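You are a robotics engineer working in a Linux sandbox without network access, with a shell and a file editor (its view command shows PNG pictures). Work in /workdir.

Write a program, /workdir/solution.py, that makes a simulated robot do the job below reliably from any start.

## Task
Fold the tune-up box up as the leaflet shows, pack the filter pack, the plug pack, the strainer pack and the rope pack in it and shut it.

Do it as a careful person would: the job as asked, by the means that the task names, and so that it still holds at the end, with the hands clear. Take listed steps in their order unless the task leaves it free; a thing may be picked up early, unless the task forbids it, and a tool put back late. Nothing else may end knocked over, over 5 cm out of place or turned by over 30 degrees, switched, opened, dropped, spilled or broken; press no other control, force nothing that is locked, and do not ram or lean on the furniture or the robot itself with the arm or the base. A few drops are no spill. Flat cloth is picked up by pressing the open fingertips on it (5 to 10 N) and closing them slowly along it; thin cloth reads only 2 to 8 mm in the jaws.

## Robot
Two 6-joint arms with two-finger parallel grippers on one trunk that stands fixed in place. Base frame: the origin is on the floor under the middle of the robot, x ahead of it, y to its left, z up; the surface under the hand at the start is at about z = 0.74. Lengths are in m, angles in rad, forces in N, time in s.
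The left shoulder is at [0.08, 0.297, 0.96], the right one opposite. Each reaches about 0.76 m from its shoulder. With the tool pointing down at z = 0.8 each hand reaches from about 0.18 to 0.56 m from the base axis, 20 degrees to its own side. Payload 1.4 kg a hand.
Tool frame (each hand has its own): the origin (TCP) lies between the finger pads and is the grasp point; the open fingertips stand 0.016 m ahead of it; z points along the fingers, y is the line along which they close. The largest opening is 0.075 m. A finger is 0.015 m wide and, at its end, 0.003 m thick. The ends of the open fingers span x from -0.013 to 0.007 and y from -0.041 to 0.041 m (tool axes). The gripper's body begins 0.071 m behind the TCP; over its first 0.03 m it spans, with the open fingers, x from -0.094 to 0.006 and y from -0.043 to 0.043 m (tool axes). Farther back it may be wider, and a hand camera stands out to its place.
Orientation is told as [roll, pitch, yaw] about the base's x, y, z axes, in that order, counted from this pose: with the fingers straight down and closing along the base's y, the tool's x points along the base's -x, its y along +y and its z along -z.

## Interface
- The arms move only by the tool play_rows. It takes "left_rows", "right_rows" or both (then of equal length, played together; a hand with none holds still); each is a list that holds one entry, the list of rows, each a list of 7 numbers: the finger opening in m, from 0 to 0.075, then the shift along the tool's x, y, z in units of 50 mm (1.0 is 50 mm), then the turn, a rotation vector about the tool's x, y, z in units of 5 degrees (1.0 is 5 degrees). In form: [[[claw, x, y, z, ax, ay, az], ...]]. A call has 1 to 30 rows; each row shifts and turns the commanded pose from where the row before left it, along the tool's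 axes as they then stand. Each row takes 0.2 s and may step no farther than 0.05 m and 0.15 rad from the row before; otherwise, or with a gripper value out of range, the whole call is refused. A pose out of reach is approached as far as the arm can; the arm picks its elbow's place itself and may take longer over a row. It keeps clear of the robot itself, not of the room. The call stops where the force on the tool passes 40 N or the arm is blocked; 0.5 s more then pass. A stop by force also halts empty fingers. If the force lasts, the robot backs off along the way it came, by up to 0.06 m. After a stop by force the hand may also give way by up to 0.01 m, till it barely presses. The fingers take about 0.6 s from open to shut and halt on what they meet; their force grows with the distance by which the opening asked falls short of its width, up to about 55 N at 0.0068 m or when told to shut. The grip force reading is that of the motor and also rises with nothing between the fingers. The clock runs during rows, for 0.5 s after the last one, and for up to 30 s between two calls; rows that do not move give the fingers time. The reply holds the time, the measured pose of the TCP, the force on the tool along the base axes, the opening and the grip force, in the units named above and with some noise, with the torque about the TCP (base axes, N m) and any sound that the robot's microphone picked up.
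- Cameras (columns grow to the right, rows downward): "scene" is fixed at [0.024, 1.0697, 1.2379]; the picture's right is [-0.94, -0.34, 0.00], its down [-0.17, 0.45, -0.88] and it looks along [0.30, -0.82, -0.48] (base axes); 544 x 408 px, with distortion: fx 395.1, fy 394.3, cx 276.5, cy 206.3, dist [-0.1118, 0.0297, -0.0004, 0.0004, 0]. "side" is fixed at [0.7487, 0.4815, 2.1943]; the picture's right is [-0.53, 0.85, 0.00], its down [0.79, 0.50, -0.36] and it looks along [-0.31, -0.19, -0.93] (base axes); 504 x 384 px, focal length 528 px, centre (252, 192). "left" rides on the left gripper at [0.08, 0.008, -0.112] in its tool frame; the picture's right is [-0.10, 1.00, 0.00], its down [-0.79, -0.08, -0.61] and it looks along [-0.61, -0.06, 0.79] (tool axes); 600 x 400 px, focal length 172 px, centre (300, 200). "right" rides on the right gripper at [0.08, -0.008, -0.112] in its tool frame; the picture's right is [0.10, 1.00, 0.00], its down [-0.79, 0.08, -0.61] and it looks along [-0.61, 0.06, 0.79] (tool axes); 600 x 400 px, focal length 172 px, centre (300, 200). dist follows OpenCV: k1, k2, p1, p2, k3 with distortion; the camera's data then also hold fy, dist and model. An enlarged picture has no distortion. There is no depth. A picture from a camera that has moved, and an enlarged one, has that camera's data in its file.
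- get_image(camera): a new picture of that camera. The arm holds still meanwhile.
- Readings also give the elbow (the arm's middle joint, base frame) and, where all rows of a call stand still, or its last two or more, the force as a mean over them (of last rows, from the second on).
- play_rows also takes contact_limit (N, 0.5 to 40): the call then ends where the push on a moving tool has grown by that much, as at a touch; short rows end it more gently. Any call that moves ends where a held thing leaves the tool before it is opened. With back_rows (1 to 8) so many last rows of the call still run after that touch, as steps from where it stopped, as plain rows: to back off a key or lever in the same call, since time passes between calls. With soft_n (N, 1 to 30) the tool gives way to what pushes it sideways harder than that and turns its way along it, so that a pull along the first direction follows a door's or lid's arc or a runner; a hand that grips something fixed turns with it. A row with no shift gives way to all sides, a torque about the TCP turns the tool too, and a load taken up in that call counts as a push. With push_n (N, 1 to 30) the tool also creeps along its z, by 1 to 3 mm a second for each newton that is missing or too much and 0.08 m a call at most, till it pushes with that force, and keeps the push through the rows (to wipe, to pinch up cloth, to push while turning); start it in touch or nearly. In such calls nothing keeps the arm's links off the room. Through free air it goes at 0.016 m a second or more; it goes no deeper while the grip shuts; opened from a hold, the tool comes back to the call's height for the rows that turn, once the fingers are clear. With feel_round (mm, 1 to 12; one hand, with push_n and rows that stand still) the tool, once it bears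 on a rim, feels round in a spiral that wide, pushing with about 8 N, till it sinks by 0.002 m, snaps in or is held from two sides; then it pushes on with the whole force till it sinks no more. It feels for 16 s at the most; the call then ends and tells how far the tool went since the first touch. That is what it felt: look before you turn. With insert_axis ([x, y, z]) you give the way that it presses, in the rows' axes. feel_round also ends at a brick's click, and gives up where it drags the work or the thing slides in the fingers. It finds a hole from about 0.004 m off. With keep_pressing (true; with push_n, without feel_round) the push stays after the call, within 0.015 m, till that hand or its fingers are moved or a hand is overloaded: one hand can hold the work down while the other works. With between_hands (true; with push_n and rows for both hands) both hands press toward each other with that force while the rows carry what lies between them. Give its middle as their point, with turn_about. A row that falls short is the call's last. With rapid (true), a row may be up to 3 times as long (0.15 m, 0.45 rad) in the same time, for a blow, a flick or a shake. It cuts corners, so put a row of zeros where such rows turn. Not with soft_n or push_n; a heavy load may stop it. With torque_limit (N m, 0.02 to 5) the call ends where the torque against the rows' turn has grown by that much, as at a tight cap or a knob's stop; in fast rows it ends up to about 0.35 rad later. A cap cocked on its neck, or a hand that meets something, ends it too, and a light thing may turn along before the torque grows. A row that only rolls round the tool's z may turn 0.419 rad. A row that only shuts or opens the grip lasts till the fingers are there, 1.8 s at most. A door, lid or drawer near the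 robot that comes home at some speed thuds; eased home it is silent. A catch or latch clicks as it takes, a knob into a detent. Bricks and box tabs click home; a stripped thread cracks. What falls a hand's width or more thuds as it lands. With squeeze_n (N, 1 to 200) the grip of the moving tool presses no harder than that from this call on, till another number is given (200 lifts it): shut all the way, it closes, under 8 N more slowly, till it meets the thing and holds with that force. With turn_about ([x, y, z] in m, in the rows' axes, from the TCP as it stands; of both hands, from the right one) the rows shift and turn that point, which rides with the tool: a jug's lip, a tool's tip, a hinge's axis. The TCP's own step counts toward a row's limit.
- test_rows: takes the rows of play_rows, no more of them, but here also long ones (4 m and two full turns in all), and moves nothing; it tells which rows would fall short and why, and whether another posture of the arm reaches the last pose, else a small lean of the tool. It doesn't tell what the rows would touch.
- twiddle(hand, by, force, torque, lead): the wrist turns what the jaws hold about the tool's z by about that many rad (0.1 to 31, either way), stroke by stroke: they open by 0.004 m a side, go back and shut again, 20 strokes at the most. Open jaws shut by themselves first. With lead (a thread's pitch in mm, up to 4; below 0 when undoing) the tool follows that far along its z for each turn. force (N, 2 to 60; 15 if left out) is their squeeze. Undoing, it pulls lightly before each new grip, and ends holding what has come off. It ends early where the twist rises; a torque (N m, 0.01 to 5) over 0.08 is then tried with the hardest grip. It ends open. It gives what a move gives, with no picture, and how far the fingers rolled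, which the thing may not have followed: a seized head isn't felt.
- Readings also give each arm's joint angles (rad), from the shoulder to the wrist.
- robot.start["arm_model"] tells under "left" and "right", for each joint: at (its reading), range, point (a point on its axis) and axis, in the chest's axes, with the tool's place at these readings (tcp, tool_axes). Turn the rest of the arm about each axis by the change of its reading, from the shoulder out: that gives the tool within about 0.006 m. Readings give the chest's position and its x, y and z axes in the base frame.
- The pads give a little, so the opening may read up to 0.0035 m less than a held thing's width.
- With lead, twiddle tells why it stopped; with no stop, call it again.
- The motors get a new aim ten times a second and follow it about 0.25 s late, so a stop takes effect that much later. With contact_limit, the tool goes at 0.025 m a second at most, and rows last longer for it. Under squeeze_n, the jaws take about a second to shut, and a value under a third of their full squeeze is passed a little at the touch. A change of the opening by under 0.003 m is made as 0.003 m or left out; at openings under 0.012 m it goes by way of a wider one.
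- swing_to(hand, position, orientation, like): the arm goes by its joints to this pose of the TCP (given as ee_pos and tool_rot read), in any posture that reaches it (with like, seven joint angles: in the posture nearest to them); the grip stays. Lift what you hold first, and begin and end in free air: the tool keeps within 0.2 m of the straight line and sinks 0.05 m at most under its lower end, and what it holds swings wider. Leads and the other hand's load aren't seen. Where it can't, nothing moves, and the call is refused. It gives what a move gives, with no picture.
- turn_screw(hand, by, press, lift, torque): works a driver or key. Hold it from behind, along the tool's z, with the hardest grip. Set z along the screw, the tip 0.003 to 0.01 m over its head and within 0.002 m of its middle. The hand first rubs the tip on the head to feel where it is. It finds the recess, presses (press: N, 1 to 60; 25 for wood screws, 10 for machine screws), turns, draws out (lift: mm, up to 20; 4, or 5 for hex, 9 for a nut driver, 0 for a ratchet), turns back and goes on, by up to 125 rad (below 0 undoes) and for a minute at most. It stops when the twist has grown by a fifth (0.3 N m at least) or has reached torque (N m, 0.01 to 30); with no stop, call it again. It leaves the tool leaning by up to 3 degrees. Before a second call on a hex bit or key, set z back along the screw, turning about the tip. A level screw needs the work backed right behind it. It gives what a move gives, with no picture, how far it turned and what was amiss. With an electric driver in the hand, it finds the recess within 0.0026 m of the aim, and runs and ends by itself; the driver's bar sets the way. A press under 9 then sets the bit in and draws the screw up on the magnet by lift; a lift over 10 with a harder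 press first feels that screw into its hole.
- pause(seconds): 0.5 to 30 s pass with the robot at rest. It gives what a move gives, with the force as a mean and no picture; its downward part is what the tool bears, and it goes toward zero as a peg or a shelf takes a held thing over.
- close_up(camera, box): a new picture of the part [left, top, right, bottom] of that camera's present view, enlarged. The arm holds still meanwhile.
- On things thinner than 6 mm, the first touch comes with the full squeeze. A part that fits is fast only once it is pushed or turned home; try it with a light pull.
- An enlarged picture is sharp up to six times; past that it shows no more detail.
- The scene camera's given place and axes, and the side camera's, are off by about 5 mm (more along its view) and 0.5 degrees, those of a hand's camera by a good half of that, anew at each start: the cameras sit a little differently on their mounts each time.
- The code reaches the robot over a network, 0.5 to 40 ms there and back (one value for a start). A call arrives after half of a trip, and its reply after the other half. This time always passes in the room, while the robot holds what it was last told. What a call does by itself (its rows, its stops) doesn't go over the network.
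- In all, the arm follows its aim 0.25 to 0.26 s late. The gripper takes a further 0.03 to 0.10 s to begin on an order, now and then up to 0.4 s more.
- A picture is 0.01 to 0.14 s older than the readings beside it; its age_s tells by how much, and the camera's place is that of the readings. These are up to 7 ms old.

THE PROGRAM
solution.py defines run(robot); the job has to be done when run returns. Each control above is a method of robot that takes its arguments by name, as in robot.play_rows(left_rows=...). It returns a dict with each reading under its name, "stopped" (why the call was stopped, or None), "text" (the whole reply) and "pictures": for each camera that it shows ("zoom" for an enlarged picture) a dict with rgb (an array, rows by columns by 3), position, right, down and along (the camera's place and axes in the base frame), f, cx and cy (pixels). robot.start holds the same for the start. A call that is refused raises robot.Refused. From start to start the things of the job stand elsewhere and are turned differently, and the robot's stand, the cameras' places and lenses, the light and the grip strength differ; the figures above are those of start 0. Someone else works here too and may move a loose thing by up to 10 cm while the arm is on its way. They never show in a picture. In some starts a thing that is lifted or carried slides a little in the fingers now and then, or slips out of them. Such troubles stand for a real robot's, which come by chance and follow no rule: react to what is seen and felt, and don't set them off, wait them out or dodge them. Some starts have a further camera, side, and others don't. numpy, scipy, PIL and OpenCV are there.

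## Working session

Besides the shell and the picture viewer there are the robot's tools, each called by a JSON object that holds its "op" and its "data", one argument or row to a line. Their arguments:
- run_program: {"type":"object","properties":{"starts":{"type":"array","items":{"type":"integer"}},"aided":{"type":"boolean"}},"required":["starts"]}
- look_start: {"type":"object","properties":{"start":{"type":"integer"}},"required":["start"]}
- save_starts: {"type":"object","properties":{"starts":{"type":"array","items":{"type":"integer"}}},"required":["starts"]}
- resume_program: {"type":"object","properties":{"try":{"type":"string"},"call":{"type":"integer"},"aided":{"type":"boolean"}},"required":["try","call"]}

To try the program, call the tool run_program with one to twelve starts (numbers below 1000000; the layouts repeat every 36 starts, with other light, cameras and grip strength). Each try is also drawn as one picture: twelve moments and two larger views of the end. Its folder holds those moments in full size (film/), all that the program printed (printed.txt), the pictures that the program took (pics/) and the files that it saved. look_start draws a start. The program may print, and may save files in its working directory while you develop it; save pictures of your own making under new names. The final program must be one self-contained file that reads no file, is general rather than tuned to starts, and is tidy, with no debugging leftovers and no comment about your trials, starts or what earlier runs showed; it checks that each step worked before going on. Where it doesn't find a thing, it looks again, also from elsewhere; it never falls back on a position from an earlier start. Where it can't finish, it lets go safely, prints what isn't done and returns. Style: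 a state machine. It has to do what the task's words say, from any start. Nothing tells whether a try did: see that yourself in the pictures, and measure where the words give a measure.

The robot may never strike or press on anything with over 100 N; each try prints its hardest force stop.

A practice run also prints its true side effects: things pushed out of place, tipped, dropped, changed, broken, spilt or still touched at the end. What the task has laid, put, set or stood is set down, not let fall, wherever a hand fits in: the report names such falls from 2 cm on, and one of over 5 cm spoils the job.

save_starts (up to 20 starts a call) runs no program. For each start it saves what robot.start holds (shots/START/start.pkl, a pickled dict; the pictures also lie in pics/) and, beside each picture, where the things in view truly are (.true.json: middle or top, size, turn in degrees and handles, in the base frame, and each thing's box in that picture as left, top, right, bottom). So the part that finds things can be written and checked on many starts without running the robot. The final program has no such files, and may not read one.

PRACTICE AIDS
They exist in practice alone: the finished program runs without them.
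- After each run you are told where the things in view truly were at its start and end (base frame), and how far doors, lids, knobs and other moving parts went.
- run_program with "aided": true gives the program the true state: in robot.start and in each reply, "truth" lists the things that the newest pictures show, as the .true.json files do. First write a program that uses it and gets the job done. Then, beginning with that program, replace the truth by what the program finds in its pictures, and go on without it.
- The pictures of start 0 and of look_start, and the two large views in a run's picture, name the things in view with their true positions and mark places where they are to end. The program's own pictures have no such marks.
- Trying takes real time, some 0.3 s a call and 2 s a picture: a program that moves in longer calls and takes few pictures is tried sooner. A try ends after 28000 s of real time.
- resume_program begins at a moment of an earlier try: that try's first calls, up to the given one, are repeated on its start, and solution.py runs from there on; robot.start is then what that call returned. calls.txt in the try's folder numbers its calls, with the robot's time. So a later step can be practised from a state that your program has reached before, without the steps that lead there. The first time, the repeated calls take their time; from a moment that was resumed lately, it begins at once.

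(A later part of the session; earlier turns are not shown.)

```bash
cd /workdir; cat src/j_job.py
```

```text
from i_pack import *


# ---------------------------------------------------------------- the job

WORKPLACE = [(400, 50, 0)]
EARS = ("near back ear", "far back ear", "near front ear", "far front ear")
LID_FOLDS = (("far wing", 82, WORKPLACE), ("flap", 44, WORKPLACE), ("near wing", 82, [(360, 0, 0), (460, -25, 20)]))
ROCKING_PLACE = (380, 10, 0)
PACKING_PLACE = (390, -25, 0)
MOST_TROUBLES = 25


class Job(Packer):
    """The state machine. Each state checks its own result, does one thing toward it, and names the next state."""

    def __init__(self, robot):
        super().__init__(robot)
        self.state = "survey"
        self.tries = {}
        self.learnt = set()

    def attempt(self, what, most):
        self.tries[what] = self.tries.get(what, 0) + 1
        if self.tries[what] > most:
            raise GiveUp(f"can't {what}")

    def angle(self, crease):
        angles = self.estimate.angles()
        return angles[crease] + angles["inner"] * (crease == "ridge")

    def fold(self, crease, liked, hands=HANDS):
        self.attempt("fold the " + crease, 14)
        self.bend(self.settle(lambda: self.plan_straddle(crease, hands), liked))

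    def learn_hands(self):
        for hand in HANDS:
            if hand not in self.learnt and self.learn_fingertips(hand):
                self.learnt.add(hand)

    def find_lost_packs(self):
        """Looks at the loose packs again, and searches for those whose places aren't known."""
        self.spot_packs("scene", [name for name in PACK_SIZES if name in self.things])
        lost = [name for name in PACK_SIZES if self.pose_of(name) is None and not (self.held and self.held[1] == name)]
        for name in lost:
            self.attempt(f"find the {name} pack", 5)
        self.find_packs(lost)

    def survey(self):
        self.attempt("find the things", 3)
        self.find_box()
        self.find_leaflet()
        self.spot_packs("scene", PACK_SIZES, 30.0)
        for hand in HANDS:
            self.learn_arm(hand)
        self.learn_hands()
        self.find_table_edges()
        self.find_lost_packs()
        return "make_room"

    def make_room(self):
        """Moves the packs out of the way of the folding."""
        names = [name for name in PACK_SIZES if name in self.things and self.is_in_the_way(name, self.pose_of(name))]
        names.sort(key=lambda name: self.pose_of(name)[1, 3])
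        if self.held:
            self.set_down(self.parking_places(self.held[1]), in_box=False)
        elif not self.take_any(names, self.parking_places) and not self.fetch_any(names, 4):
            return "raise_sides"
        return "make_room"

    def take_any(self, names, goals_for):
        for name in names:
            with contextlib.suppress(NoRoom):
                way = self.plan_taking(name, goals_for(name))
                self.attempt(f"carry the {name} pack", 10)
                self.take(name, *way)
                return True
        return False

    def fetch_any(self, names, most):
        for name in names:
            with contextlib.suppress(NoRoom):
                if self.tries.get(f"fetch the {name} pack", 0) < most:
                    way = self.plan_fetching(name)
                    self.attempt(f"fetch the {name} pack", most)
                    self.fetch(name, *way)
                    return True
        return False

    def raise_sides(self):
        flat = [side for side in SIDES[::-1] if self.angle(side) < 76]
        if not flat:
            self.learn_hands()
            return "turn_ears"
        if any(self.angle(side) > 60 for side in SIDES):
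            self.fold(flat[0], WORKPLACE if flat[0] == "far side" else [(400, 50, 20), (400, 50, -20)])
            return "raise_sides"
        for side in sorted(flat, key=self.angle, reverse=True):
            with contextlib.suppress(NoRoom):
                self.fold(side, WORKPLACE)
                return "raise_sides"
        self.attempt("draw the blank nearer", 4)
        self.pull_in()
        return "raise_sides"

    def turn_ears(self):
        ear = next((ear for ear in EARS if self.angle(ear) < 68), None)
        if ear is None:
            return "roll_front_wall"
        self.attempt(f"turn the {ear} in", 4)
        if "back" in ear:
            self.turn_back_ear(ear, *self.settle(lambda: self.plan_back_ear(ear), WORKPLACE))
        else:
            self.turn_front_ear(ear, *self.settle(lambda: self.plan_front_ear(ear), WORKPLACE))
        return "turn_ears"

    def roll_front_wall(self):
        """The inner wall is first creased a little, so that a fingertip gets under it."""
        if self.firm:
            return "raise_back_wall"
        if self.angle("ridge") < 14 and self.angle("front") < FLAT:
            self.fold("ridge", WORKPLACE, ("left",))
        else:
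            hold = self.settle(self.plan_front, [ROCKING_PLACE])
            self.attempt("lock the front wall", 5)
            self.roll_front(hold)
        return "roll_front_wall"

    def raise_back_wall(self):
        """The tray is tipped up over the back crease, and rests there propped on the lid."""
        if self.tilt() > 20:
            return "fold_lid_edges"
        try:
            way = self.settle(lambda: self.plan_rock((93, 43), (22, 27)), [ROCKING_PLACE])
        except NoRoom:
            way = self.settle(lambda: self.plan_rock((88, 41), (27, 33)), [ROCKING_PLACE])
        self.attempt("raise the back wall", 6)
        self.rock(*way)
        return "raise_back_wall"

    def fold_lid_edges(self):
        """With the tray tipped up, the lid lies on the table, where its wings and flap can be folded."""
        for crease, least, liked in LID_FOLDS:
            if self.angle(crease) < least:
                if self.estimate.lying_on != "back":
                    return "raise_back_wall"
                self.fold(crease, liked)
                return "fold_lid_edges"
        return "set_tray_down"

    def set_tray_down(self):
        if self.estimate.lying_on == "floor":
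            self.settle(self.plan_packing, [PACKING_PLACE])
            return "pack"
        way = self.settle(lambda: self.plan_rock((0,), (27, 35)), [ROCKING_PLACE])
        self.attempt("set the tray down", 4)
        self.rock(*way)
        return "set_tray_down"

    def pack(self):
        """A pack that can't go to its seat in one grasp is first put, or slid, to a handier place."""
        names = [name for name in PACK_SIZES if not self.is_seated(name)]
        if not names:
            return "shut_lid"
        if self.held:
            try:
                self.set_down(self.seats(self.held[1]), in_box=True)
            except NoRoom:
                self.attempt(f"put the {self.held[1]} pack aside", 3)
                self.set_down(self.handy_places(self.held[1]), in_box=False)
            return "pack"
        for name in names:
            if self.take_any([name], self.seats):
                return "pack"
            if not self.is_handy(name) and (self.take_any([name], self.handy_places) or self.fetch_any([name], 10)):
                return "pack"
        self.attempt("move the box for packing", 2)
        self.settle(lambda: self.plan_taking(names[0], self.seats(names[0])), [PACKING_PLACE])
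        return "pack"

    def shut_lid(self):
        ways = self.settle(self.plan_shutting, [PACKING_PLACE])
        self.attempt("shut the lid", 4)
        self.shut(*ways)
        return "check_lid"

    def check_lid(self):
        for hand in HANDS[::-1]:
            self.park(hand)
        self.hands.pause(15)
        self.disturbed("back", "lid")
        self.refind_box([self.overview(130), *map(self.view, HANDS)])
        return "done" if self.angle("back") > 80 and self.angle("back") + self.angle("lid") > 172 else "shut_lid"

    def let_go(self):
        """Frees the hands, except from a pack that is still held, and takes them up and away."""
        if not self.holds_pack():
            self.held = None
        for hand in sorted(HANDS, key=lambda hand: hand == self.holder):
            if self.where(hand)[2, 3] < TABLE_Z + 130:
                with contextlib.suppress(Trouble):
                    self.lift_off(hand, 70, gap=None if self.carries(hand) else min(OPEN, self.hands.gap(hand) + 22))
        for hand in HANDS:
            if not self.carries(hand):
                self.park(hand)

    def recover(self):
        """Lets go, and finds the box and the packs anew."""
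        self.let_go()
        if self.state != "survey":
            self.disturbed()
            self.refind_box([self.overview(130), *map(self.view, HANDS)])
            self.find_lost_packs()

    def give_up(self, reason):
        with contextlib.suppress(Trouble):
            self.let_go()
            if self.held:
                self.set_down(self.handy_places(self.held[1]), in_box=False)
                self.let_go()
        print(f"Not done: stopped at '{self.state.replace('_', ' ')}' ({reason}).")

    def run(self):
        troubled = False
        while self.state != "done":
            try:
                if troubled:
                    self.attempt("get over the troubles", MOST_TROUBLES)
                    self.recover()
                    troubled = False
                self.state = self.step()
            except Trouble as trouble:
                print(f"{self.state}: {trouble}")
                troubled = True
            except GiveUp as reason:
                self.give_up(reason)
                return
        print("The box is folded, packed and shut.")

    def step(self):
        return getattr(self, self.state)()


def run(robot):
    Job(robot).run()
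```

```bash
cd /workdir; cat src/a_geom.py src/b_arm.py
```

```text
import contextlib
import itertools
import math

import cv2
import numpy as np
from scipy import ndimage, optimize
from scipy.spatial import distance
from scipy.spatial.transform import Rotation

# Lengths are in mm and angles in degrees everywhere; the robot's units appear only in Robot calls.

X, Y, Z = np.eye(3)
TOOL_DOWN = np.diag([-1.0, 1.0, -1.0])
HANDS = ("left", "right")
TIP = 16.0                      # the fingertips lie this far ahead of the TCP
OPEN = 75.0


class Trouble(Exception):
    """A step did not work."""


class NoRoom(Trouble):
    """The arms can't do a step where the things now stand."""


class GiveUp(Exception):
    """A step has been tried too often."""


def unit(v):
    v = np.asarray(v, float)
    return v / np.linalg.norm(v)


def wrap(angle, period=360.0):
    return (angle + period / 2) % period - period / 2


def sind(a):
    return math.sin(math.radians(a))


def cosd(a):
    return math.cos(math.radians(a))


def heading(v):
    return math.degrees(math.atan2(v[1], v[0]))


def rot(axis, angle):
    x, y, z = unit(axis)
    k = np.array([[0, -z, y], [z, 0, -x], [-y, x, 0]])
    return np.eye(3) + sind(angle) * k + (1 - cosd(angle)) * k @ k


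def rotvec(R):
    return np.degrees(Rotation.from_matrix(R).as_rotvec())


def from_rotvec(v):
    return Rotation.from_rotvec(np.radians(v)).as_matrix()


def frame(R=None, p=(0, 0, 0)):
    T = np.eye(4)
    if R is not None:
        T[:3, :3] = R
    T[:3, 3] = p
    return T


def shift(*p):
    return frame(None, p[0] if len(p) == 1 else p)


def inv(T):
    return frame(T[:3, :3].T, -T[:3, :3].T @ T[:3, 3])


def apply(T, points):
    return np.asarray(points, float) @ T[:3, :3].T + T[:3, 3]


def turn_about(point, axis, angle):
    R = rot(axis, angle)
    return frame(R, point - R @ np.asarray(point, float))


def planar(x, y, yaw, z=0.0):
    return frame(rot(Z, yaw), (x, y, z))


def blend(A, B, s):
    turn = from_rotvec(s * rotvec(A[:3, :3].T @ B[:3, :3]))
    return frame(A[:3, :3] @ turn, (1 - s) * A[:3, 3] + s * B[:3, 3])


def apart(A, B):
    """Distance and angle between two poses."""
    return np.linalg.norm(A[:3, 3] - B[:3, 3]), np.linalg.norm(rotvec(A[:3, :3].T @ B[:3, :3]))


def aim(along, camera_side):
    """Tool orientation with the fingers pointing along one direction and the camera toward another."""
    z = unit(along)
    x = unit(np.asarray(camera_side, float) - z * np.dot(z, camera_side))
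    return np.column_stack([x, np.cross(z, x), z])


def tip_pose(R, point, tip=(0, 0, TIP)):
    """The TCP pose that puts a given point of the fingers on a point."""
    return frame(R, np.asarray(point, float) - R @ np.asarray(tip, float))
from a_geom import *


# ---------------------------------------------------------------- arms

JOINT_LOW = np.array([-148.0, -88.0, 2.0, -88.0, 2.0, -118.0])
JOINT_HIGH = np.array([173.0, 118.0, 175.0, 88.0, 178.0, 118.0])
SHOULDER_Z = 960.0
UPPER_ARM, FOREARM, FOREARM_SLOPE = 264.0, math.hypot(245, 60), math.atan2(60, 245)
WRIST_IN_TOOL = np.array([-44.0, 0.0, -166.3])
JOINT_STIFFNESS = np.array([4.0, 7.0, 5.5, 0.3, 0.3, 0.17])     # N m per degree


def side_of(hand):
    return 1.0 if hand == "left" else -1.0


def arm_base(hand):
    return np.array([60.0, 300.0 * side_of(hand), SHOULDER_Z])


def posture(hand, T):
    """Joint angles for a TCP pose, the margin to the nearest joint limit, and points along the arm."""
    s = side_of(hand)
    wrist = apply(T, WRIST_IN_TOOL)
    d = wrist - arm_base(hand)
    yaw = heading(d)
    plane = rot(Z, yaw)
    R = plane.T @ T[:3, :3]
    pitch = math.atan2(-R[0, 2], -R[2, 2])
    roll = math.degrees(math.asin(max(-1.0, min(1.0, R[1, 2]))))
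    rest = (rot(Y, math.degrees(pitch)) @ rot(X, roll)).T @ R @ TOOL_DOWN
    spin = heading(rest[:, 0])
    r = math.hypot(d[0], d[1]) - 20 + 74 * math.sin(pitch)
    h = d[2] + 74 * math.cos(pitch)
    span = math.hypot(r, h)
    spare = UPPER_ARM + FOREARM - span
    span = min(max(span, 30.0), UPPER_ARM + FOREARM - 1e-6)
    upper = math.atan2(h, r) + math.acos((UPPER_ARM ** 2 + span ** 2 - FOREARM ** 2) / (2 * UPPER_ARM * span))
    er, eh = UPPER_ARM * math.cos(upper), UPPER_ARM * math.sin(upper)
    fore = math.degrees(FOREARM_SLOPE - math.atan2(h - eh, r - er))
    q2 = 90 - math.degrees(upper)
    q = np.array([-s * yaw, q2, 90 + fore - q2, 90 + math.degrees(pitch) - fore, 90 + s * roll, s * spin])
    margin = min(np.min(q - JOINT_LOW), np.min(JOINT_HIGH - q), spare)
    points = [arm_base(hand) + plane @ (20 + a, 0, b) for a, b in ((0, 0), (er, eh), (r, h))] + [wrist]
    return q, margin, np.array(points)


def true_pose(hand, q, errors=np.zeros(27)):
    """The TCP pose for joint readings, given the arm's errors: 6 joint offsets, then 7 link shifts."""
    s = side_of(hand)
    q = q + errors[:6]
    links = ((rot(Z, -s * q[0]), arm_base(hand)), (rot(Y, q[1]), (20, 0, 0)), (rot(Y, q[2] - 90), (0, 0, 264)),
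             (rot(Y, q[3] - 90), (245, 0, 60)), (rot(X, s * (q[4] - 90)), (0, 0, -74)),
             (rot(Z, s * q[5]), (0, 0, 0)), (TOOL_DOWN, (-44, 0, -166.3)))
    T = np.eye(4)
    for (R, p), off in zip(links, errors[6:].reshape(7, 3)):
        T = T @ frame(R, p + off)
    return T


def joint_give(hand, q, point):
    """How far each joint gives way per newton along x, y and z at a point of the tool."""
    here = apply(true_pose(hand, q), point)
    levers = np.array([apply(true_pose(hand, q + 0.01 * e), point) - here for e in np.eye(6)]) / math.radians(10)
    return levers / JOINT_STIFFNESS[:, None]


def camera_mount(hand):
    s = side_of(hand)
    axes = np.array([[-0.0978 * s, -0.7866, -0.6096], [0.9952, -0.0773 * s, -0.0599 * s], [0, -0.6126, 0.7904]])
    return frame(Rotation.from_matrix(axes).as_matrix(), (79.8, 7.8 * s, -112.0))


def cuboid(xs, ys, zs):
    return np.array([(x, y, z) for x in xs for y in ys for z in zs], float)


CORNERS = cuboid((-1, 1), (-1, 1), (-1, 1))


def rod(a, b, radius):
    along = unit(np.subtract(b, a))
    across = unit(np.cross(along, X if abs(along[0]) < 0.8 else Y))
    ring = np.array([rot(along, k * 45) @ across for k in range(8)]) * radius * 1.05
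    return np.vstack([a + ring, b + ring])


def gripper_parts(hand, gap):
    """Convex pieces of the gripper in the tool frame."""
    levels = ((TIP, -5, 3), (-14, -35, 7.5), (-42, -64, 19), (-52, -100, 23), (-65, -100, 23))
    parts = []
    for s in (-1, 1):
        rings = [cuboid((x, 7), (s * gap / 2, s * (gap / 2 + t)), (z,)) for z, x, t in levels]
        parts += [np.vstack(pair) for pair in zip(rings, rings[1:])]
    y = 8 * side_of(hand)
    return parts + [cuboid((-97, 7), (-43, 43), (-90, -65)), rod((-44, 0, -90), (-44, 0, -200), 29),
                    cuboid((68, 98), (y - 12, y + 12), (-135, -105)), rod((-20, 0, -122), (75, y, -124), 6)]


def arm_parts(hand, T):
    """Convex pieces of the arm in the base frame."""
    shoulder, elbow, forearm_end, wrist = posture(hand, T)[2]
    outward = unit(np.cross(T[:3, 2], np.cross(Z, wrist - shoulder)))
    return [rod(shoulder, elbow, 42), rod(elbow, forearm_end, 45), rod(forearm_end, wrist, 40),
            rod(wrist, wrist + 72 * outward, 32), rod(forearm_end, wrist + 55 * outward, 32)]


def build_finger_balls():
    """Balls (x, distance from the pad, z, radius) that fill one finger."""
    balls = []
    for depth in (1.5, 6, 11, 17, 24, 31, 39, 48, 58, 70):
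        radius = np.interp(depth, (0, 30, 58, 68), (3, 7.5, 19, 23)) / 2
        back = np.interp(depth, (0, 58, 68), (-5, -64, -100)) + radius
        count = math.ceil((7 - radius - back) / max(5, 1.3 * radius)) + 1
        balls += [(x, radius, TIP - depth, radius) for x in np.linspace(back, 7 - radius, count)]
    return np.array(balls)


FINGER_BALLS = build_finger_balls()
PALM_BALLS = np.array([(x, y, -78, 14) for x in (-84, -64, -44, -24, -6) for y in (-30, -10, 10, 30)]
                      + [(-44, 0, -z, 30) for z in (105, 125, 145, 166)]
                      + [(83, 0, -120, 24), (50, 0, -123, 12), (25, 0, -123, 12), (0, 0, -122, 12)], float)


def finger_balls(T, gap):
    x, y, z, radius = FINGER_BALLS.T
    centres = np.vstack([np.c_[x, s * (gap / 2 + y), z] for s in (-1, 1)])
    return np.c_[apply(T, centres), np.tile(radius, 2)]


def arm_balls(T, joints):
    """Balls (centre, radius) round the gripper's body and the arm, in the base frame."""
    shoulder, elbow, forearm_end, wrist = joints
    outward = unit(np.cross(T[:3, 2], np.cross(Z, wrist - shoulder)))
    arm = [(*forearm_end, 52), (*(wrist + 65 * outward), 38), (*((forearm_end + wrist) / 2 + 58 * outward), 34)]
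    arm += [(*(forearm_end + s * (elbow - forearm_end)), 36) for s in (0.2, 0.4, 0.6, 0.8)]
    return np.vstack([np.c_[apply(T, PALM_BALLS[:, :3]), PALM_BALLS[:, 3]], arm])


class Hands:
    """Moves the two tools through absolute poses and keeps track of what they were told."""

    def __init__(self, robot):
        self.robot = robot
        self.reply = robot.start
        self.told = {h: self.pose(h) for h in HANDS}
        self.grip = {h: OPEN for h in HANDS}
        self.heard_click = False

    def pose(self, hand):
        R = Rotation.from_euler("xyz", self.reply[hand + "_tool_rot"]).as_matrix() @ TOOL_DOWN
        return frame(R, 1000 * np.array(self.reply[hand + "_ee_pos"]))

    def force(self, hand):
        return np.array(self.reply[hand + "_contact_force"], float)

    def gap(self, hand):
        return 1000 * self.reply[hand + "_finger_gap"]

    def swing(self, hand, T):
        """Goes by the joints; returns whether the robot found a way."""
        q = np.radians(posture(hand, T)[0])
        try:
            self.reply = self.robot.swing_to(
                hand=hand, position=(T[:3, 3] / 1000).tolist(), like=np.insert(q, 2, 0.0).tolist(),
                orientation=Rotation.from_matrix(T[:3, :3] @ TOOL_DOWN).as_euler("xyz").tolist())
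        except self.robot.Refused:
            return False
        self.told[hand] = self.pose(hand) if self.reply["stopped"] else T.copy()
        return not self.reply["stopped"]

    def move(self, paths, speed=150.0, turn=35.0, grips=None, settle=0, **options):
        """Follows the waypoints {hand: [pose, ...]}, with one opening for all of them or one for each.

        Two hands pass their waypoints together. Returns why the robot stopped early, or None.
        """
        step, twist = min(0.2 * speed, 45.0), min(0.2 * turn, 8.0)
        count = max(1, *(len(p) for p in paths.values()))
        stops, openings = {}, {}
        for h, path in paths.items():
            stops[h] = [self.told[h], *path]
            stops[h] += stops[h][-1:] * (count - len(path))
            wanted = (grips or {}).get(h, self.grip[h])
            openings[h] = [self.grip[h], *wanted] if np.ndim(wanted) else [wanted] * (count + 1)
        marks = []
        for i in range(count):
            legs = [apart(*s[i:i + 2]) for s in stops.values()]
            n = max(1, math.ceil(max(max(d / step, a / twist) for d, a in legs) - 1e-6))
            marks += [(i, (k + 1) / n) for k in range(n)]
        marks += marks[-1:] * settle
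        for first in range(0, len(marks), 30):
            tracks, rows = {}, {}
            for h in paths:
                part = marks[first:first + 30]
                tracks[h] = [self.told[h]] + [blend(*stops[h][i:i + 2], s) for i, s in part]
                widths = [np.clip(np.interp(s, (0, 1), openings[h][i:i + 2]), 0, OPEN) for i, s in part]
                rows[h + "_rows"] = [[self._row(*leg) for leg in zip(widths, tracks[h], tracks[h][1:])]]
                self.grip[h] = float(widths[-1])
            self.reply = self.robot.play_rows(**rows, **options)
            self.heard_click |= "click" in str(self.reply.get("heard"))
            stopped = self.reply["stopped"] or ("out of reach" if "out of reach" in self.reply["text"] else None)
            for h, track in tracks.items():
                self.told[h] = self._told_after(h, track, stopped)
            if stopped:
                return stopped
        return None

    @staticmethod
    def _row(width, A, B):
        step = inv(A) @ B
        return [float(width) / 1000] + (step[:3, 3] / 50).tolist() + (rotvec(step[:3, :3]) / 5).tolist()

    def _told_after(self, hand, track, stopped):
        if not stopped:
            return track[-1]
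        here = self.pose(hand)
        if "row's line" not in stopped and stopped != "out of reach":
            return here
        fine = [blend(a, b, s) for a, b in zip(track, track[1:]) for s in np.linspace(0, 1, 21)]
        return min(fine, key=lambda T: np.dot(apart(T, here), (1.0, 0.5)))

    def go(self, hand, *poses, grip=None, **options):
        return self.move({hand: list(poses)}, grips=None if grip is None else {hand: grip}, **options)

    def set_grip(self, hand, width, **options):
        return self.go(hand, grip=width, settle=1, **options)

    def pause(self, seconds):
        self.reply = self.robot.pause(seconds=seconds)

    def picture(self, camera, box=None):
        """A picture; a hand's camera takes it again as long as the arm is still creeping."""
        for _ in range(4):
            if box is None:
                picture = self.robot.get_image(camera=camera)["pictures"][camera]
            else:
                picture = self.robot.close_up(camera=camera, box=[int(round(b)) for b in box])["pictures"]["zoom"]
            if camera not in HANDS or math.dist(1000 * np.array(picture["position"]),
                                                (self.pose(camera) @ camera_mount(camera))[:3, 3]) < 2.5:
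                break
            self.pause(0.5)
        return picture
```

```bash
cd /workdir; cat src/c_box.py src/e_rig.py src/f_plan.py
```

```text
from b_arm import *


# ---------------------------------------------------------------- the box

CARD = 3.0
FLUTE = 7.65
TABLE_Z = 740.0


def mirrored(outline):
    return [(-u, v) for u, v in outline[::-1]]


def symmetric(half):
    return half + mirrored(half)


def build_panels():
    """Panel name -> (parent, point on its crease, crease axis, outline), in the flat blank.

    The origin lies on the table under the middle of the floor; the lid is toward +v.
    """
    ear = [(100, 83.5), (148, 83.5), (148, 124), (138, 143.2), (100, 143.2)]
    wing = [(92.5, 146.3), (100, 148), (110, 154.3), (120, 164), (129, 179), (137.2, 195.3), (137.2, 278.7),
            (92.5, 295.6)]
    panels = {
        "floor": (None, (0, 0), X, symmetric([(96.5, -86.6), (96.5, 86.6)])),
        "front": ("floor", (0, -86.6), -X, symmetric([(98, -140), (98, -86.6)])),
        "ridge": ("front", (0, -139.7), -X, symmetric([(94.3, -146.4), (94.5, -140)])),
        "inner": ("ridge", (0, -146.4), -X, symmetric([(36, -198), (38, -201), (68, -201), (70, -198),
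                                                       (91, -198), (94.3, -146.4)])),
        "back": ("floor", (0, 86.6), X, symmetric([(96.5, 86.6), (96.5, 140)])),
        "lid": ("back", (0, 139.7), X, symmetric([(92.5, 140), (92.5, 302.7)])),
        "flap": ("lid", (0, 302.3), X, symmetric([(87, 302.7), (76, 347.5)])),
    }
    for name, s in (("near", -1), ("far", 1)):
        def place(outline, s=s):
            return outline if s > 0 else mirrored(outline)
        panels[name + " side"] = ("floor", (s * 96.5, 0), -s * Y,
                                  place([(96.5, -83.5), (149.7, -83.5), (149.7, 83.5), (96.5, 83.5)]))
        panels[name + " front ear"] = (name + " side", (0, -83.2), -X, place([(u, -v) for u, v in ear[::-1]]))
        panels[name + " back ear"] = (name + " side", (0, 83.2), X, place(ear))
        panels[name + " wing"] = ("lid", (s * 92.5, 0), -s * Y, place(wing))
    return {name: (parent, np.array([*point, CARD / 2]), axis, np.array(outline, float))
            for name, (parent, point, axis, outline) in panels.items()}


PANELS = build_panels()
CREASES = [name for name in PANELS if name != "floor"]


def panel_frames(angles):
    """Where each panel of the flat blank goes under the given crease angles."""
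    frames = {"floor": np.eye(4)}
    for name in CREASES:
        parent, point, axis, _ = PANELS[name]
        frames[name] = frames[parent] @ turn_about(point, axis, angles.get(name, 0.0))
    return frames


class View:
    """A picture with its camera; the pose's columns are right, down and along."""

    def __init__(self, name, picture):
        self.name = name
        self.rgb = np.asarray(picture["rgb"])
        R = Rotation.from_matrix(np.column_stack([picture[k] for k in ("right", "down", "along")])).as_matrix()
        self.given = self.pose = frame(R, 1000 * np.asarray(picture["position"], float))
        self.f = np.array([picture["f"], picture.get("fy", picture["f"])], float)
        self.centre = np.array([picture["cx"], picture["cy"]], float) - 0.5
        self.size = self.rgb.shape[1::-1]
        if picture.get("dist") is not None:
            K = np.array([[self.f[0], 0, self.centre[0]], [0, self.f[1], self.centre[1]], [0, 0, 1]])
            self.rgb = cv2.undistort(self.rgb, K, np.asarray(picture["dist"], float))

    def project(self, points, pose=None):
        c = apply(inv(self.pose if pose is None else pose), points)
        return self.centre + self.f * c[..., :2] / np.maximum(c[..., 2:], 1.0)

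    def rays(self, pixels):
        xy = (np.asarray(pixels, float) - self.centre) / self.f
        return np.concatenate([xy, np.ones_like(xy[..., :1])], -1) @ self.pose[:3, :3].T

    def on_level(self, pixels, z):
        d = self.rays(pixels)
        return self.pose[:3, 3] + d * ((z - self.pose[2, 3]) / d[..., 2:])

    def holds(self, pixels, border=0.0):
        return np.all((pixels >= border) & (pixels <= np.array(self.size) - 1 - border), axis=-1)
from d_see import *


# ---------------------------------------------------------------- hands and eyes together

TRUNK = {"plate": (shift(42, 0, 829), np.array([122.0, 445.0, 29.0])),
         "above the plate": (shift(0, 0, 893), np.array([172.0, 410.0, 50.0]))}


def other(hand):
    return HANDS[hand == "left"]


class Rig:
    """Moves the hands in true coordinates and keeps the estimate up to date."""

    def __init__(self, robot):
        self.hands = Hands(robot)
        self.estimate = Estimate()
        self.things = {}                # name -> (pose, half size) of what stands on the table
        self.packed = {}                # the same for what lies in the box, relative to the box
        self.held = None                # hand, pack, and the tool's pose in the pack's frame
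        self.gains = {}

    def carries(self, hand):
        return self.held is not None and self.held[0] == hand

    def where(self, hand):
        return self.estimate.tool(hand, self.hands.pose(hand))

    def aimed(self, hand):
        return self.estimate.tool(hand, self.hands.told[hand])

    def pushing(self, hand, T, force, point):
        """The aim at which the soft joints, held back at a pose, make a point of the tool exert a force."""
        q = posture(hand, self.estimate.reading(hand, T))[0]
        return self.estimate.tool_at(hand, q + joint_give(hand, q, point) @ force)

    def move(self, paths, **options):
        readings = {h: [self.estimate.reading(h, T) for T in path] for h, path in paths.items()}
        if any(posture(h, T)[1] < 1 for h, path in readings.items() for T in path):
            raise Trouble("a pose is out of the arm's reach")
        stopped = self.hands.move(readings, **options)
        if stopped and "left the tool" not in stopped and "contact_limit" not in options:
            raise Trouble("the arm was stopped: " + stopped)
        return stopped

    def go(self, hand, *poses, grip=None, **options):
        return self.move({hand: poses}, grips=None if grip is None else {hand: grip}, **options)

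    def rebase(self, hand):
        """Takes the pose of a free hand as its command, which pushing lets drift."""
        self.hands.told[hand] = self.hands.pose(hand)

    def rise(self, hand, height):
        """Takes a hand straight up, as far as the arm allows."""
        poses = (shift(0, 0, h) @ self.where(hand) for h in np.linspace(height, 0, 12))
        self.go(hand, *itertools.islice((T for T in poses if posture(hand, self.estimate.reading(hand, T))[1] > 2), 1), speed=100,
                settle=1)
        self.rebase(hand)

    def home_in(self, hand, T, within=1.2, **options):
        """Brings a free hand to a pose, making up for what the soft joints fall short."""
        self.go(hand, T, **{"speed": 80.0, "settle": 1, **options})
        for _ in range(3):
            short = apply(self.where(hand), TIP * Z) - apply(T, TIP * Z)
            if np.linalg.norm(short) < within or np.linalg.norm(self.hands.force(hand)) > 12:
                break
            self.rebase(hand)
            self.go(hand, T, settle=1)

    def swing(self, hand, T):
        return self.hands.swing(hand, self.estimate.reading(hand, T))

    def robot_parts(self, without_camera_of=None):
        plate, half = TRUNK["plate"]
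        parts = [apply(plate, CORNERS * half), rod((0, 0, 300), (0, 0, 840), 75)]
        for hand in HANDS:
            T = self.where(hand)
            parts.append(rod(arm_base(hand) - 110 * Z, arm_base(hand), 55))
            own = gripper_parts(hand, self.hands.gap(hand))
            parts += [apply(T, p) for p in (own[:-2] if hand == without_camera_of else own)] + arm_parts(hand, T)
        return parts

    def prepare(self, camera, picture):
        view = View(camera, picture)
        if camera in HANDS:
            self.estimate.arm_moved(camera, view.given @ inv(camera_mount(camera)))
        view.pose = self.estimate.camera(view)
        grow = 2 * int(np.clip(view.f[0] / 130, 5, 14)) + 1
        view.robot = cv2.dilate(silhouette(view, self.robot_parts(camera)), np.ones((grow, grow), np.uint8))
        things = silhouette(view, [apply(F, CORNERS * (half + 5)) for F, half in self.things.values()])
        view.hidden = (view.robot | things).astype(np.float32)
        view.box = cv2.dilate(silhouette(view, panel_slabs(self.estimate.frames())), np.ones((grow, grow), np.uint8))
        if camera not in self.gains:
            self.gains[camera] = colour_gains(view)
        view.rgb = np.clip(view.rgb * self.gains[camera], 0, 255).astype(np.uint8)
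        smooth = cv2.GaussianBlur(view.rgb.astype(np.float32) / 255, (0, 0), 0.6)
        view.hsv = cv2.cvtColor(smooth, cv2.COLOR_RGB2HSV).transpose(2, 0, 1)
        view.card = card_likeness(view.rgb)
        view.warm = view.rgb[..., 0].astype(np.float32) - view.rgb[..., 2]
        return view

    def view(self, camera, around=None):
        """A new picture; enlarged to hold the given points, if any."""
        if around is None:
            return self.prepare(camera, self.hands.picture(camera))
        whole = View(camera, self.hands.robot.start["pictures"][camera])
        pose = self.estimate.camera(whole) if camera not in HANDS else self.where(camera) @ camera_mount(camera)
        pixels = whole.project(around, pose)
        low = np.clip(pixels.min(0), 0, np.array(whole.size) - 40)
        high = np.clip(pixels.max(0), low + 39, whole.size)
        return self.prepare(camera, self.hands.picture(camera, [*low, *high]))
from e_rig import *


# ---------------------------------------------------------------- keeping clear

FIXED_BALLS = np.array([(60, 300, 978, 60), (60, -300, 978, 60)] + [(-47, 0, z, 27) for z in range(950, 1400, 40)], float)


def panel_block(name, F):
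    outline = PANELS[name][3]
    low, high = outline.min(0), outline.max(0)
    return F @ shift(*(low + high) / 2, CARD / 2), np.array([*(high - low) / 2, CARD / 2])


class Blocks:
    """Named cuboids, each a frame at its middle with half its size."""

    def __init__(self, blocks):
        self.blocks, self.names = blocks, list(blocks)
        self.back = np.array([inv(F) for F, _ in blocks.values()])
        self.half = np.array([half for _, half in blocks.values()])

    def gaps(self, balls):
        """The least distance of each cuboid from the balls."""
        local = balls[:, :3] @ self.back[:, :3, :3].transpose(0, 2, 1) + self.back[:, None, :3, 3]
        out = np.abs(local) - self.half[:, None]
        away = np.linalg.norm(np.maximum(out, 0), axis=2) + np.minimum(out.max(2), 0)
        return (away - balls[:, 3]).min(1)

    def between(self, a, b):
        """The corners of the cuboids that may stand between two points, by name."""
        sides = [np.sign(p) * (np.abs(p) > self.half) for p in (self.back[:, :3] @ (*point, 1) for point in (a, b))]
        return {name: apply(F, CORNERS * half) for (name, (F, half)), both in zip(self.blocks.items(), sides[0] * sides[1])
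                if both.max() < 1}


TRUNK_BLOCKS = Blocks(TRUNK)


def ball_gap(a, b):
    return (distance.cdist(a[:, :3], b[:, :3]) - a[:, 3:] - b[:, 3]).min()


def coarse_balls(hand, T, gap):
    return np.vstack([arm_balls(T, posture(hand, T)[2]), finger_balls(T, gap)[::5]])


def leaning(tilt, toward, camera):
    """Tool orientation that leans from the vertical toward one heading, with the camera toward another."""
    return rot(rot(Z, toward) @ Y, tilt) @ aim(-Z, rot(Z, camera) @ X)


def leanings(tilts):
    return [(tilt, leaning(tilt, toward, camera)) for tilt in tilts for camera in range(0, 360, 30)
            for toward in (range(0, 360, 45) if tilt else (0,))]


class Room(Rig):
    """Knows what stands where, and finds ways for the arms."""

    def __init__(self, robot):
        super().__init__(robot)
        self.random = np.random.default_rng(0)
        self.fussiness = 0.0

    def blocks(self, angles=None):
        frames = self.estimate.frames(changes=angles)
        packed = {name: (frames["floor"] @ F, half) for name, (F, half) in self.packed.items()}
        return Blocks({**{name: panel_block(name, F) for name, F in frames.items()}, **self.things, **packed})

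    def joint_room(self, hand, T):
        """How far a true pose is from the arm's limits and from the robot's own body."""
        _, margin, joints = posture(hand, self.estimate.reading(hand, T))
        balls = arm_balls(T, joints)
        return min(margin, TRUNK_BLOCKS.gaps(balls).min(), ball_gap(balls, FIXED_BALLS))

    def room(self, hand, T, gap, blocks, touched=()):
        """The least distance from the things in the room; the fingers may touch those named."""
        body, fingers = arm_balls(T, posture(hand, T)[2]), finger_balls(T, gap)
        free = [name not in touched for name in blocks.names]
        gaps = [blocks.gaps(body).min(), blocks.gaps(fingers)[free].min(initial=99.0),
                (body[:, 2] - body[:, 3]).min() - TABLE_Z]
        if "table" not in touched:
            gaps.append((fingers[:, 2] - fingers[:, 3]).min() - TABLE_Z)
        return min(gaps)

    def ease(self, hand, poses, gap, touched, blocks, enough=15.0):
        """How comfortably a hand passes through poses; below zero it can't."""
        least = enough
        for T, around in zip(poses, blocks if isinstance(blocks, list) else itertools.repeat(blocks)):
            if posture(hand, T)[1] < -3:
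                return -99.0
            least = min(least, self.joint_room(hand, T) - 5 - self.fussiness, self.room(hand, T, gap, around, touched))
            if least < 0:
                return -99.0
        return least

    def best(self, rated, what):
        score, choice = max(rated, key=lambda option: option[0], default=(-99.0, None))
        self.note(f"#best {what}: {score:.1f}")
        if score < -50:
            raise NoRoom("no room to " + what)
        return choice

    def _way_checker(self, hand, ends, gap, load):
        blocks = self.blocks()
        partner = np.vstack([coarse_balls(other(hand), self.where(other(hand)), self.hands.gap(other(hand))),
                             FIXED_BALLS])

        def rooms(q):
            T = self.estimate.tool_at(hand, q)
            _, margin, joints = posture(hand, true_pose(hand, q))
            balls = np.vstack([arm_balls(T, joints), finger_balls(T, gap)[::5]])
            free = self.room(hand, T, gap, blocks)
            if load is not None:
                carried = np.c_[apply(T, load[:, :3]), load[:, 3]]
                free = min(free, blocks.gaps(carried).min(), (carried[:, 2] - carried[:, 3]).min() - TABLE_Z)
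                balls = np.vstack([balls, carried])
            return np.array([margin, TRUNK_BLOCKS.gaps(balls).min(), ball_gap(balls, partner), free])

        wanted = np.array([6.0, 10.0, 22.0, 25.0])
        at_ends = [(q, rooms(q) - 0.5) for q in ends]

        def is_free(q):
            needed = np.min([wanted] + [r + 0.8 * max(0.0, np.abs(q - end).max() - 2) for end, r in at_ends], axis=0)
            return bool(np.all(rooms(q) >= needed))
        return is_free

    def _find_way(self, start, goal, is_free):
        """Joint waypoints from two random trees that grow toward each other."""
        def steps(a, b):
            return np.linspace(a, b, 2 + int(np.abs(b - a).max() / 2.5))[1:]

        def is_clear(a, b):
            return all(is_free(q) for q in self.random.permutation(steps(a, b)))

        def grow(tree, target):
            branch = min(tree, key=lambda nodes: np.linalg.norm(nodes[-1] - target))
            reached = list(itertools.takewhile(is_free, steps(branch[-1], target)))
            if not reached:
                return None
            tree += [branch + [q] for q in reached[::-1][::6]]
            return branch + [reached[-1]]

        if is_clear(start, goal):
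            return [start, goal]
        trees = [[start]], [[goal]]
        for i in range(600):
            spread = np.array([25, 25, 25, 25, 25, 40]) * self.random.uniform(0.2, 1.5)
            target = start + self.random.uniform() * (goal - start) + spread * self.random.normal(size=6)
            first = grow(trees[i % 2], np.clip(target, JOINT_LOW, JOINT_HIGH))
            second = first and grow(trees[1 - i % 2], first[-1])
            if second and np.allclose(first[-1], second[-1]):
                way = (first + second[-2::-1])[::1 - 2 * (i % 2)]
                for _ in range(25):
                    a, b = sorted(self.random.integers(len(way) - 1, size=2))
                    p, q = (way[k] + self.random.uniform() * (way[k + 1] - way[k]) for k in (a, b))
                    if a < b and is_clear(p, q):
                        way = way[:a + 1] + [p, q] + way[b + 1:]
                return way
        raise Trouble("no free way for the arm")

    def travel(self, hand, T, grip=None, load=None, speed=200.0):
        """Goes to a true pose round everything known; a load is given as balls in the tool frame."""
        self.rebase(hand)
        start = posture(hand, self.hands.told[hand])[0]
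        goal, margin, _ = posture(hand, self.estimate.reading(hand, T))
        if margin < 1:
            raise Trouble("a pose is out of the arm's reach")
        gap = max(self.hands.gap(hand), grip or 0.0)
        way = self._find_way(start, goal, self._way_checker(hand, (start, goal), gap, load))
        along = np.r_[0, np.cumsum([np.abs(b - a).max() + 1e-6 for a, b in zip(way, way[1:])])]
        marks = np.linspace(0, along[-1], 2 + int(along[-1] / 4.5))[1:]
        joints = np.column_stack([np.interp(marks, along, column) for column in np.transpose(way)])
        stopped = self.hands.go(hand, *[true_pose(hand, q) for q in joints], grip=grip, speed=speed, turn=40, settle=1)
        if stopped:
            raise Trouble("the arm was stopped on its way: " + stopped)

    def park(self, hand):
        """Takes a hand to its own side, out of the other one's way."""
        T = frame(TOOL_DOWN, (250, 390 * side_of(hand), 930))
        if apart(self.where(hand), T)[0] > 40:
            self.travel(hand, T)
```

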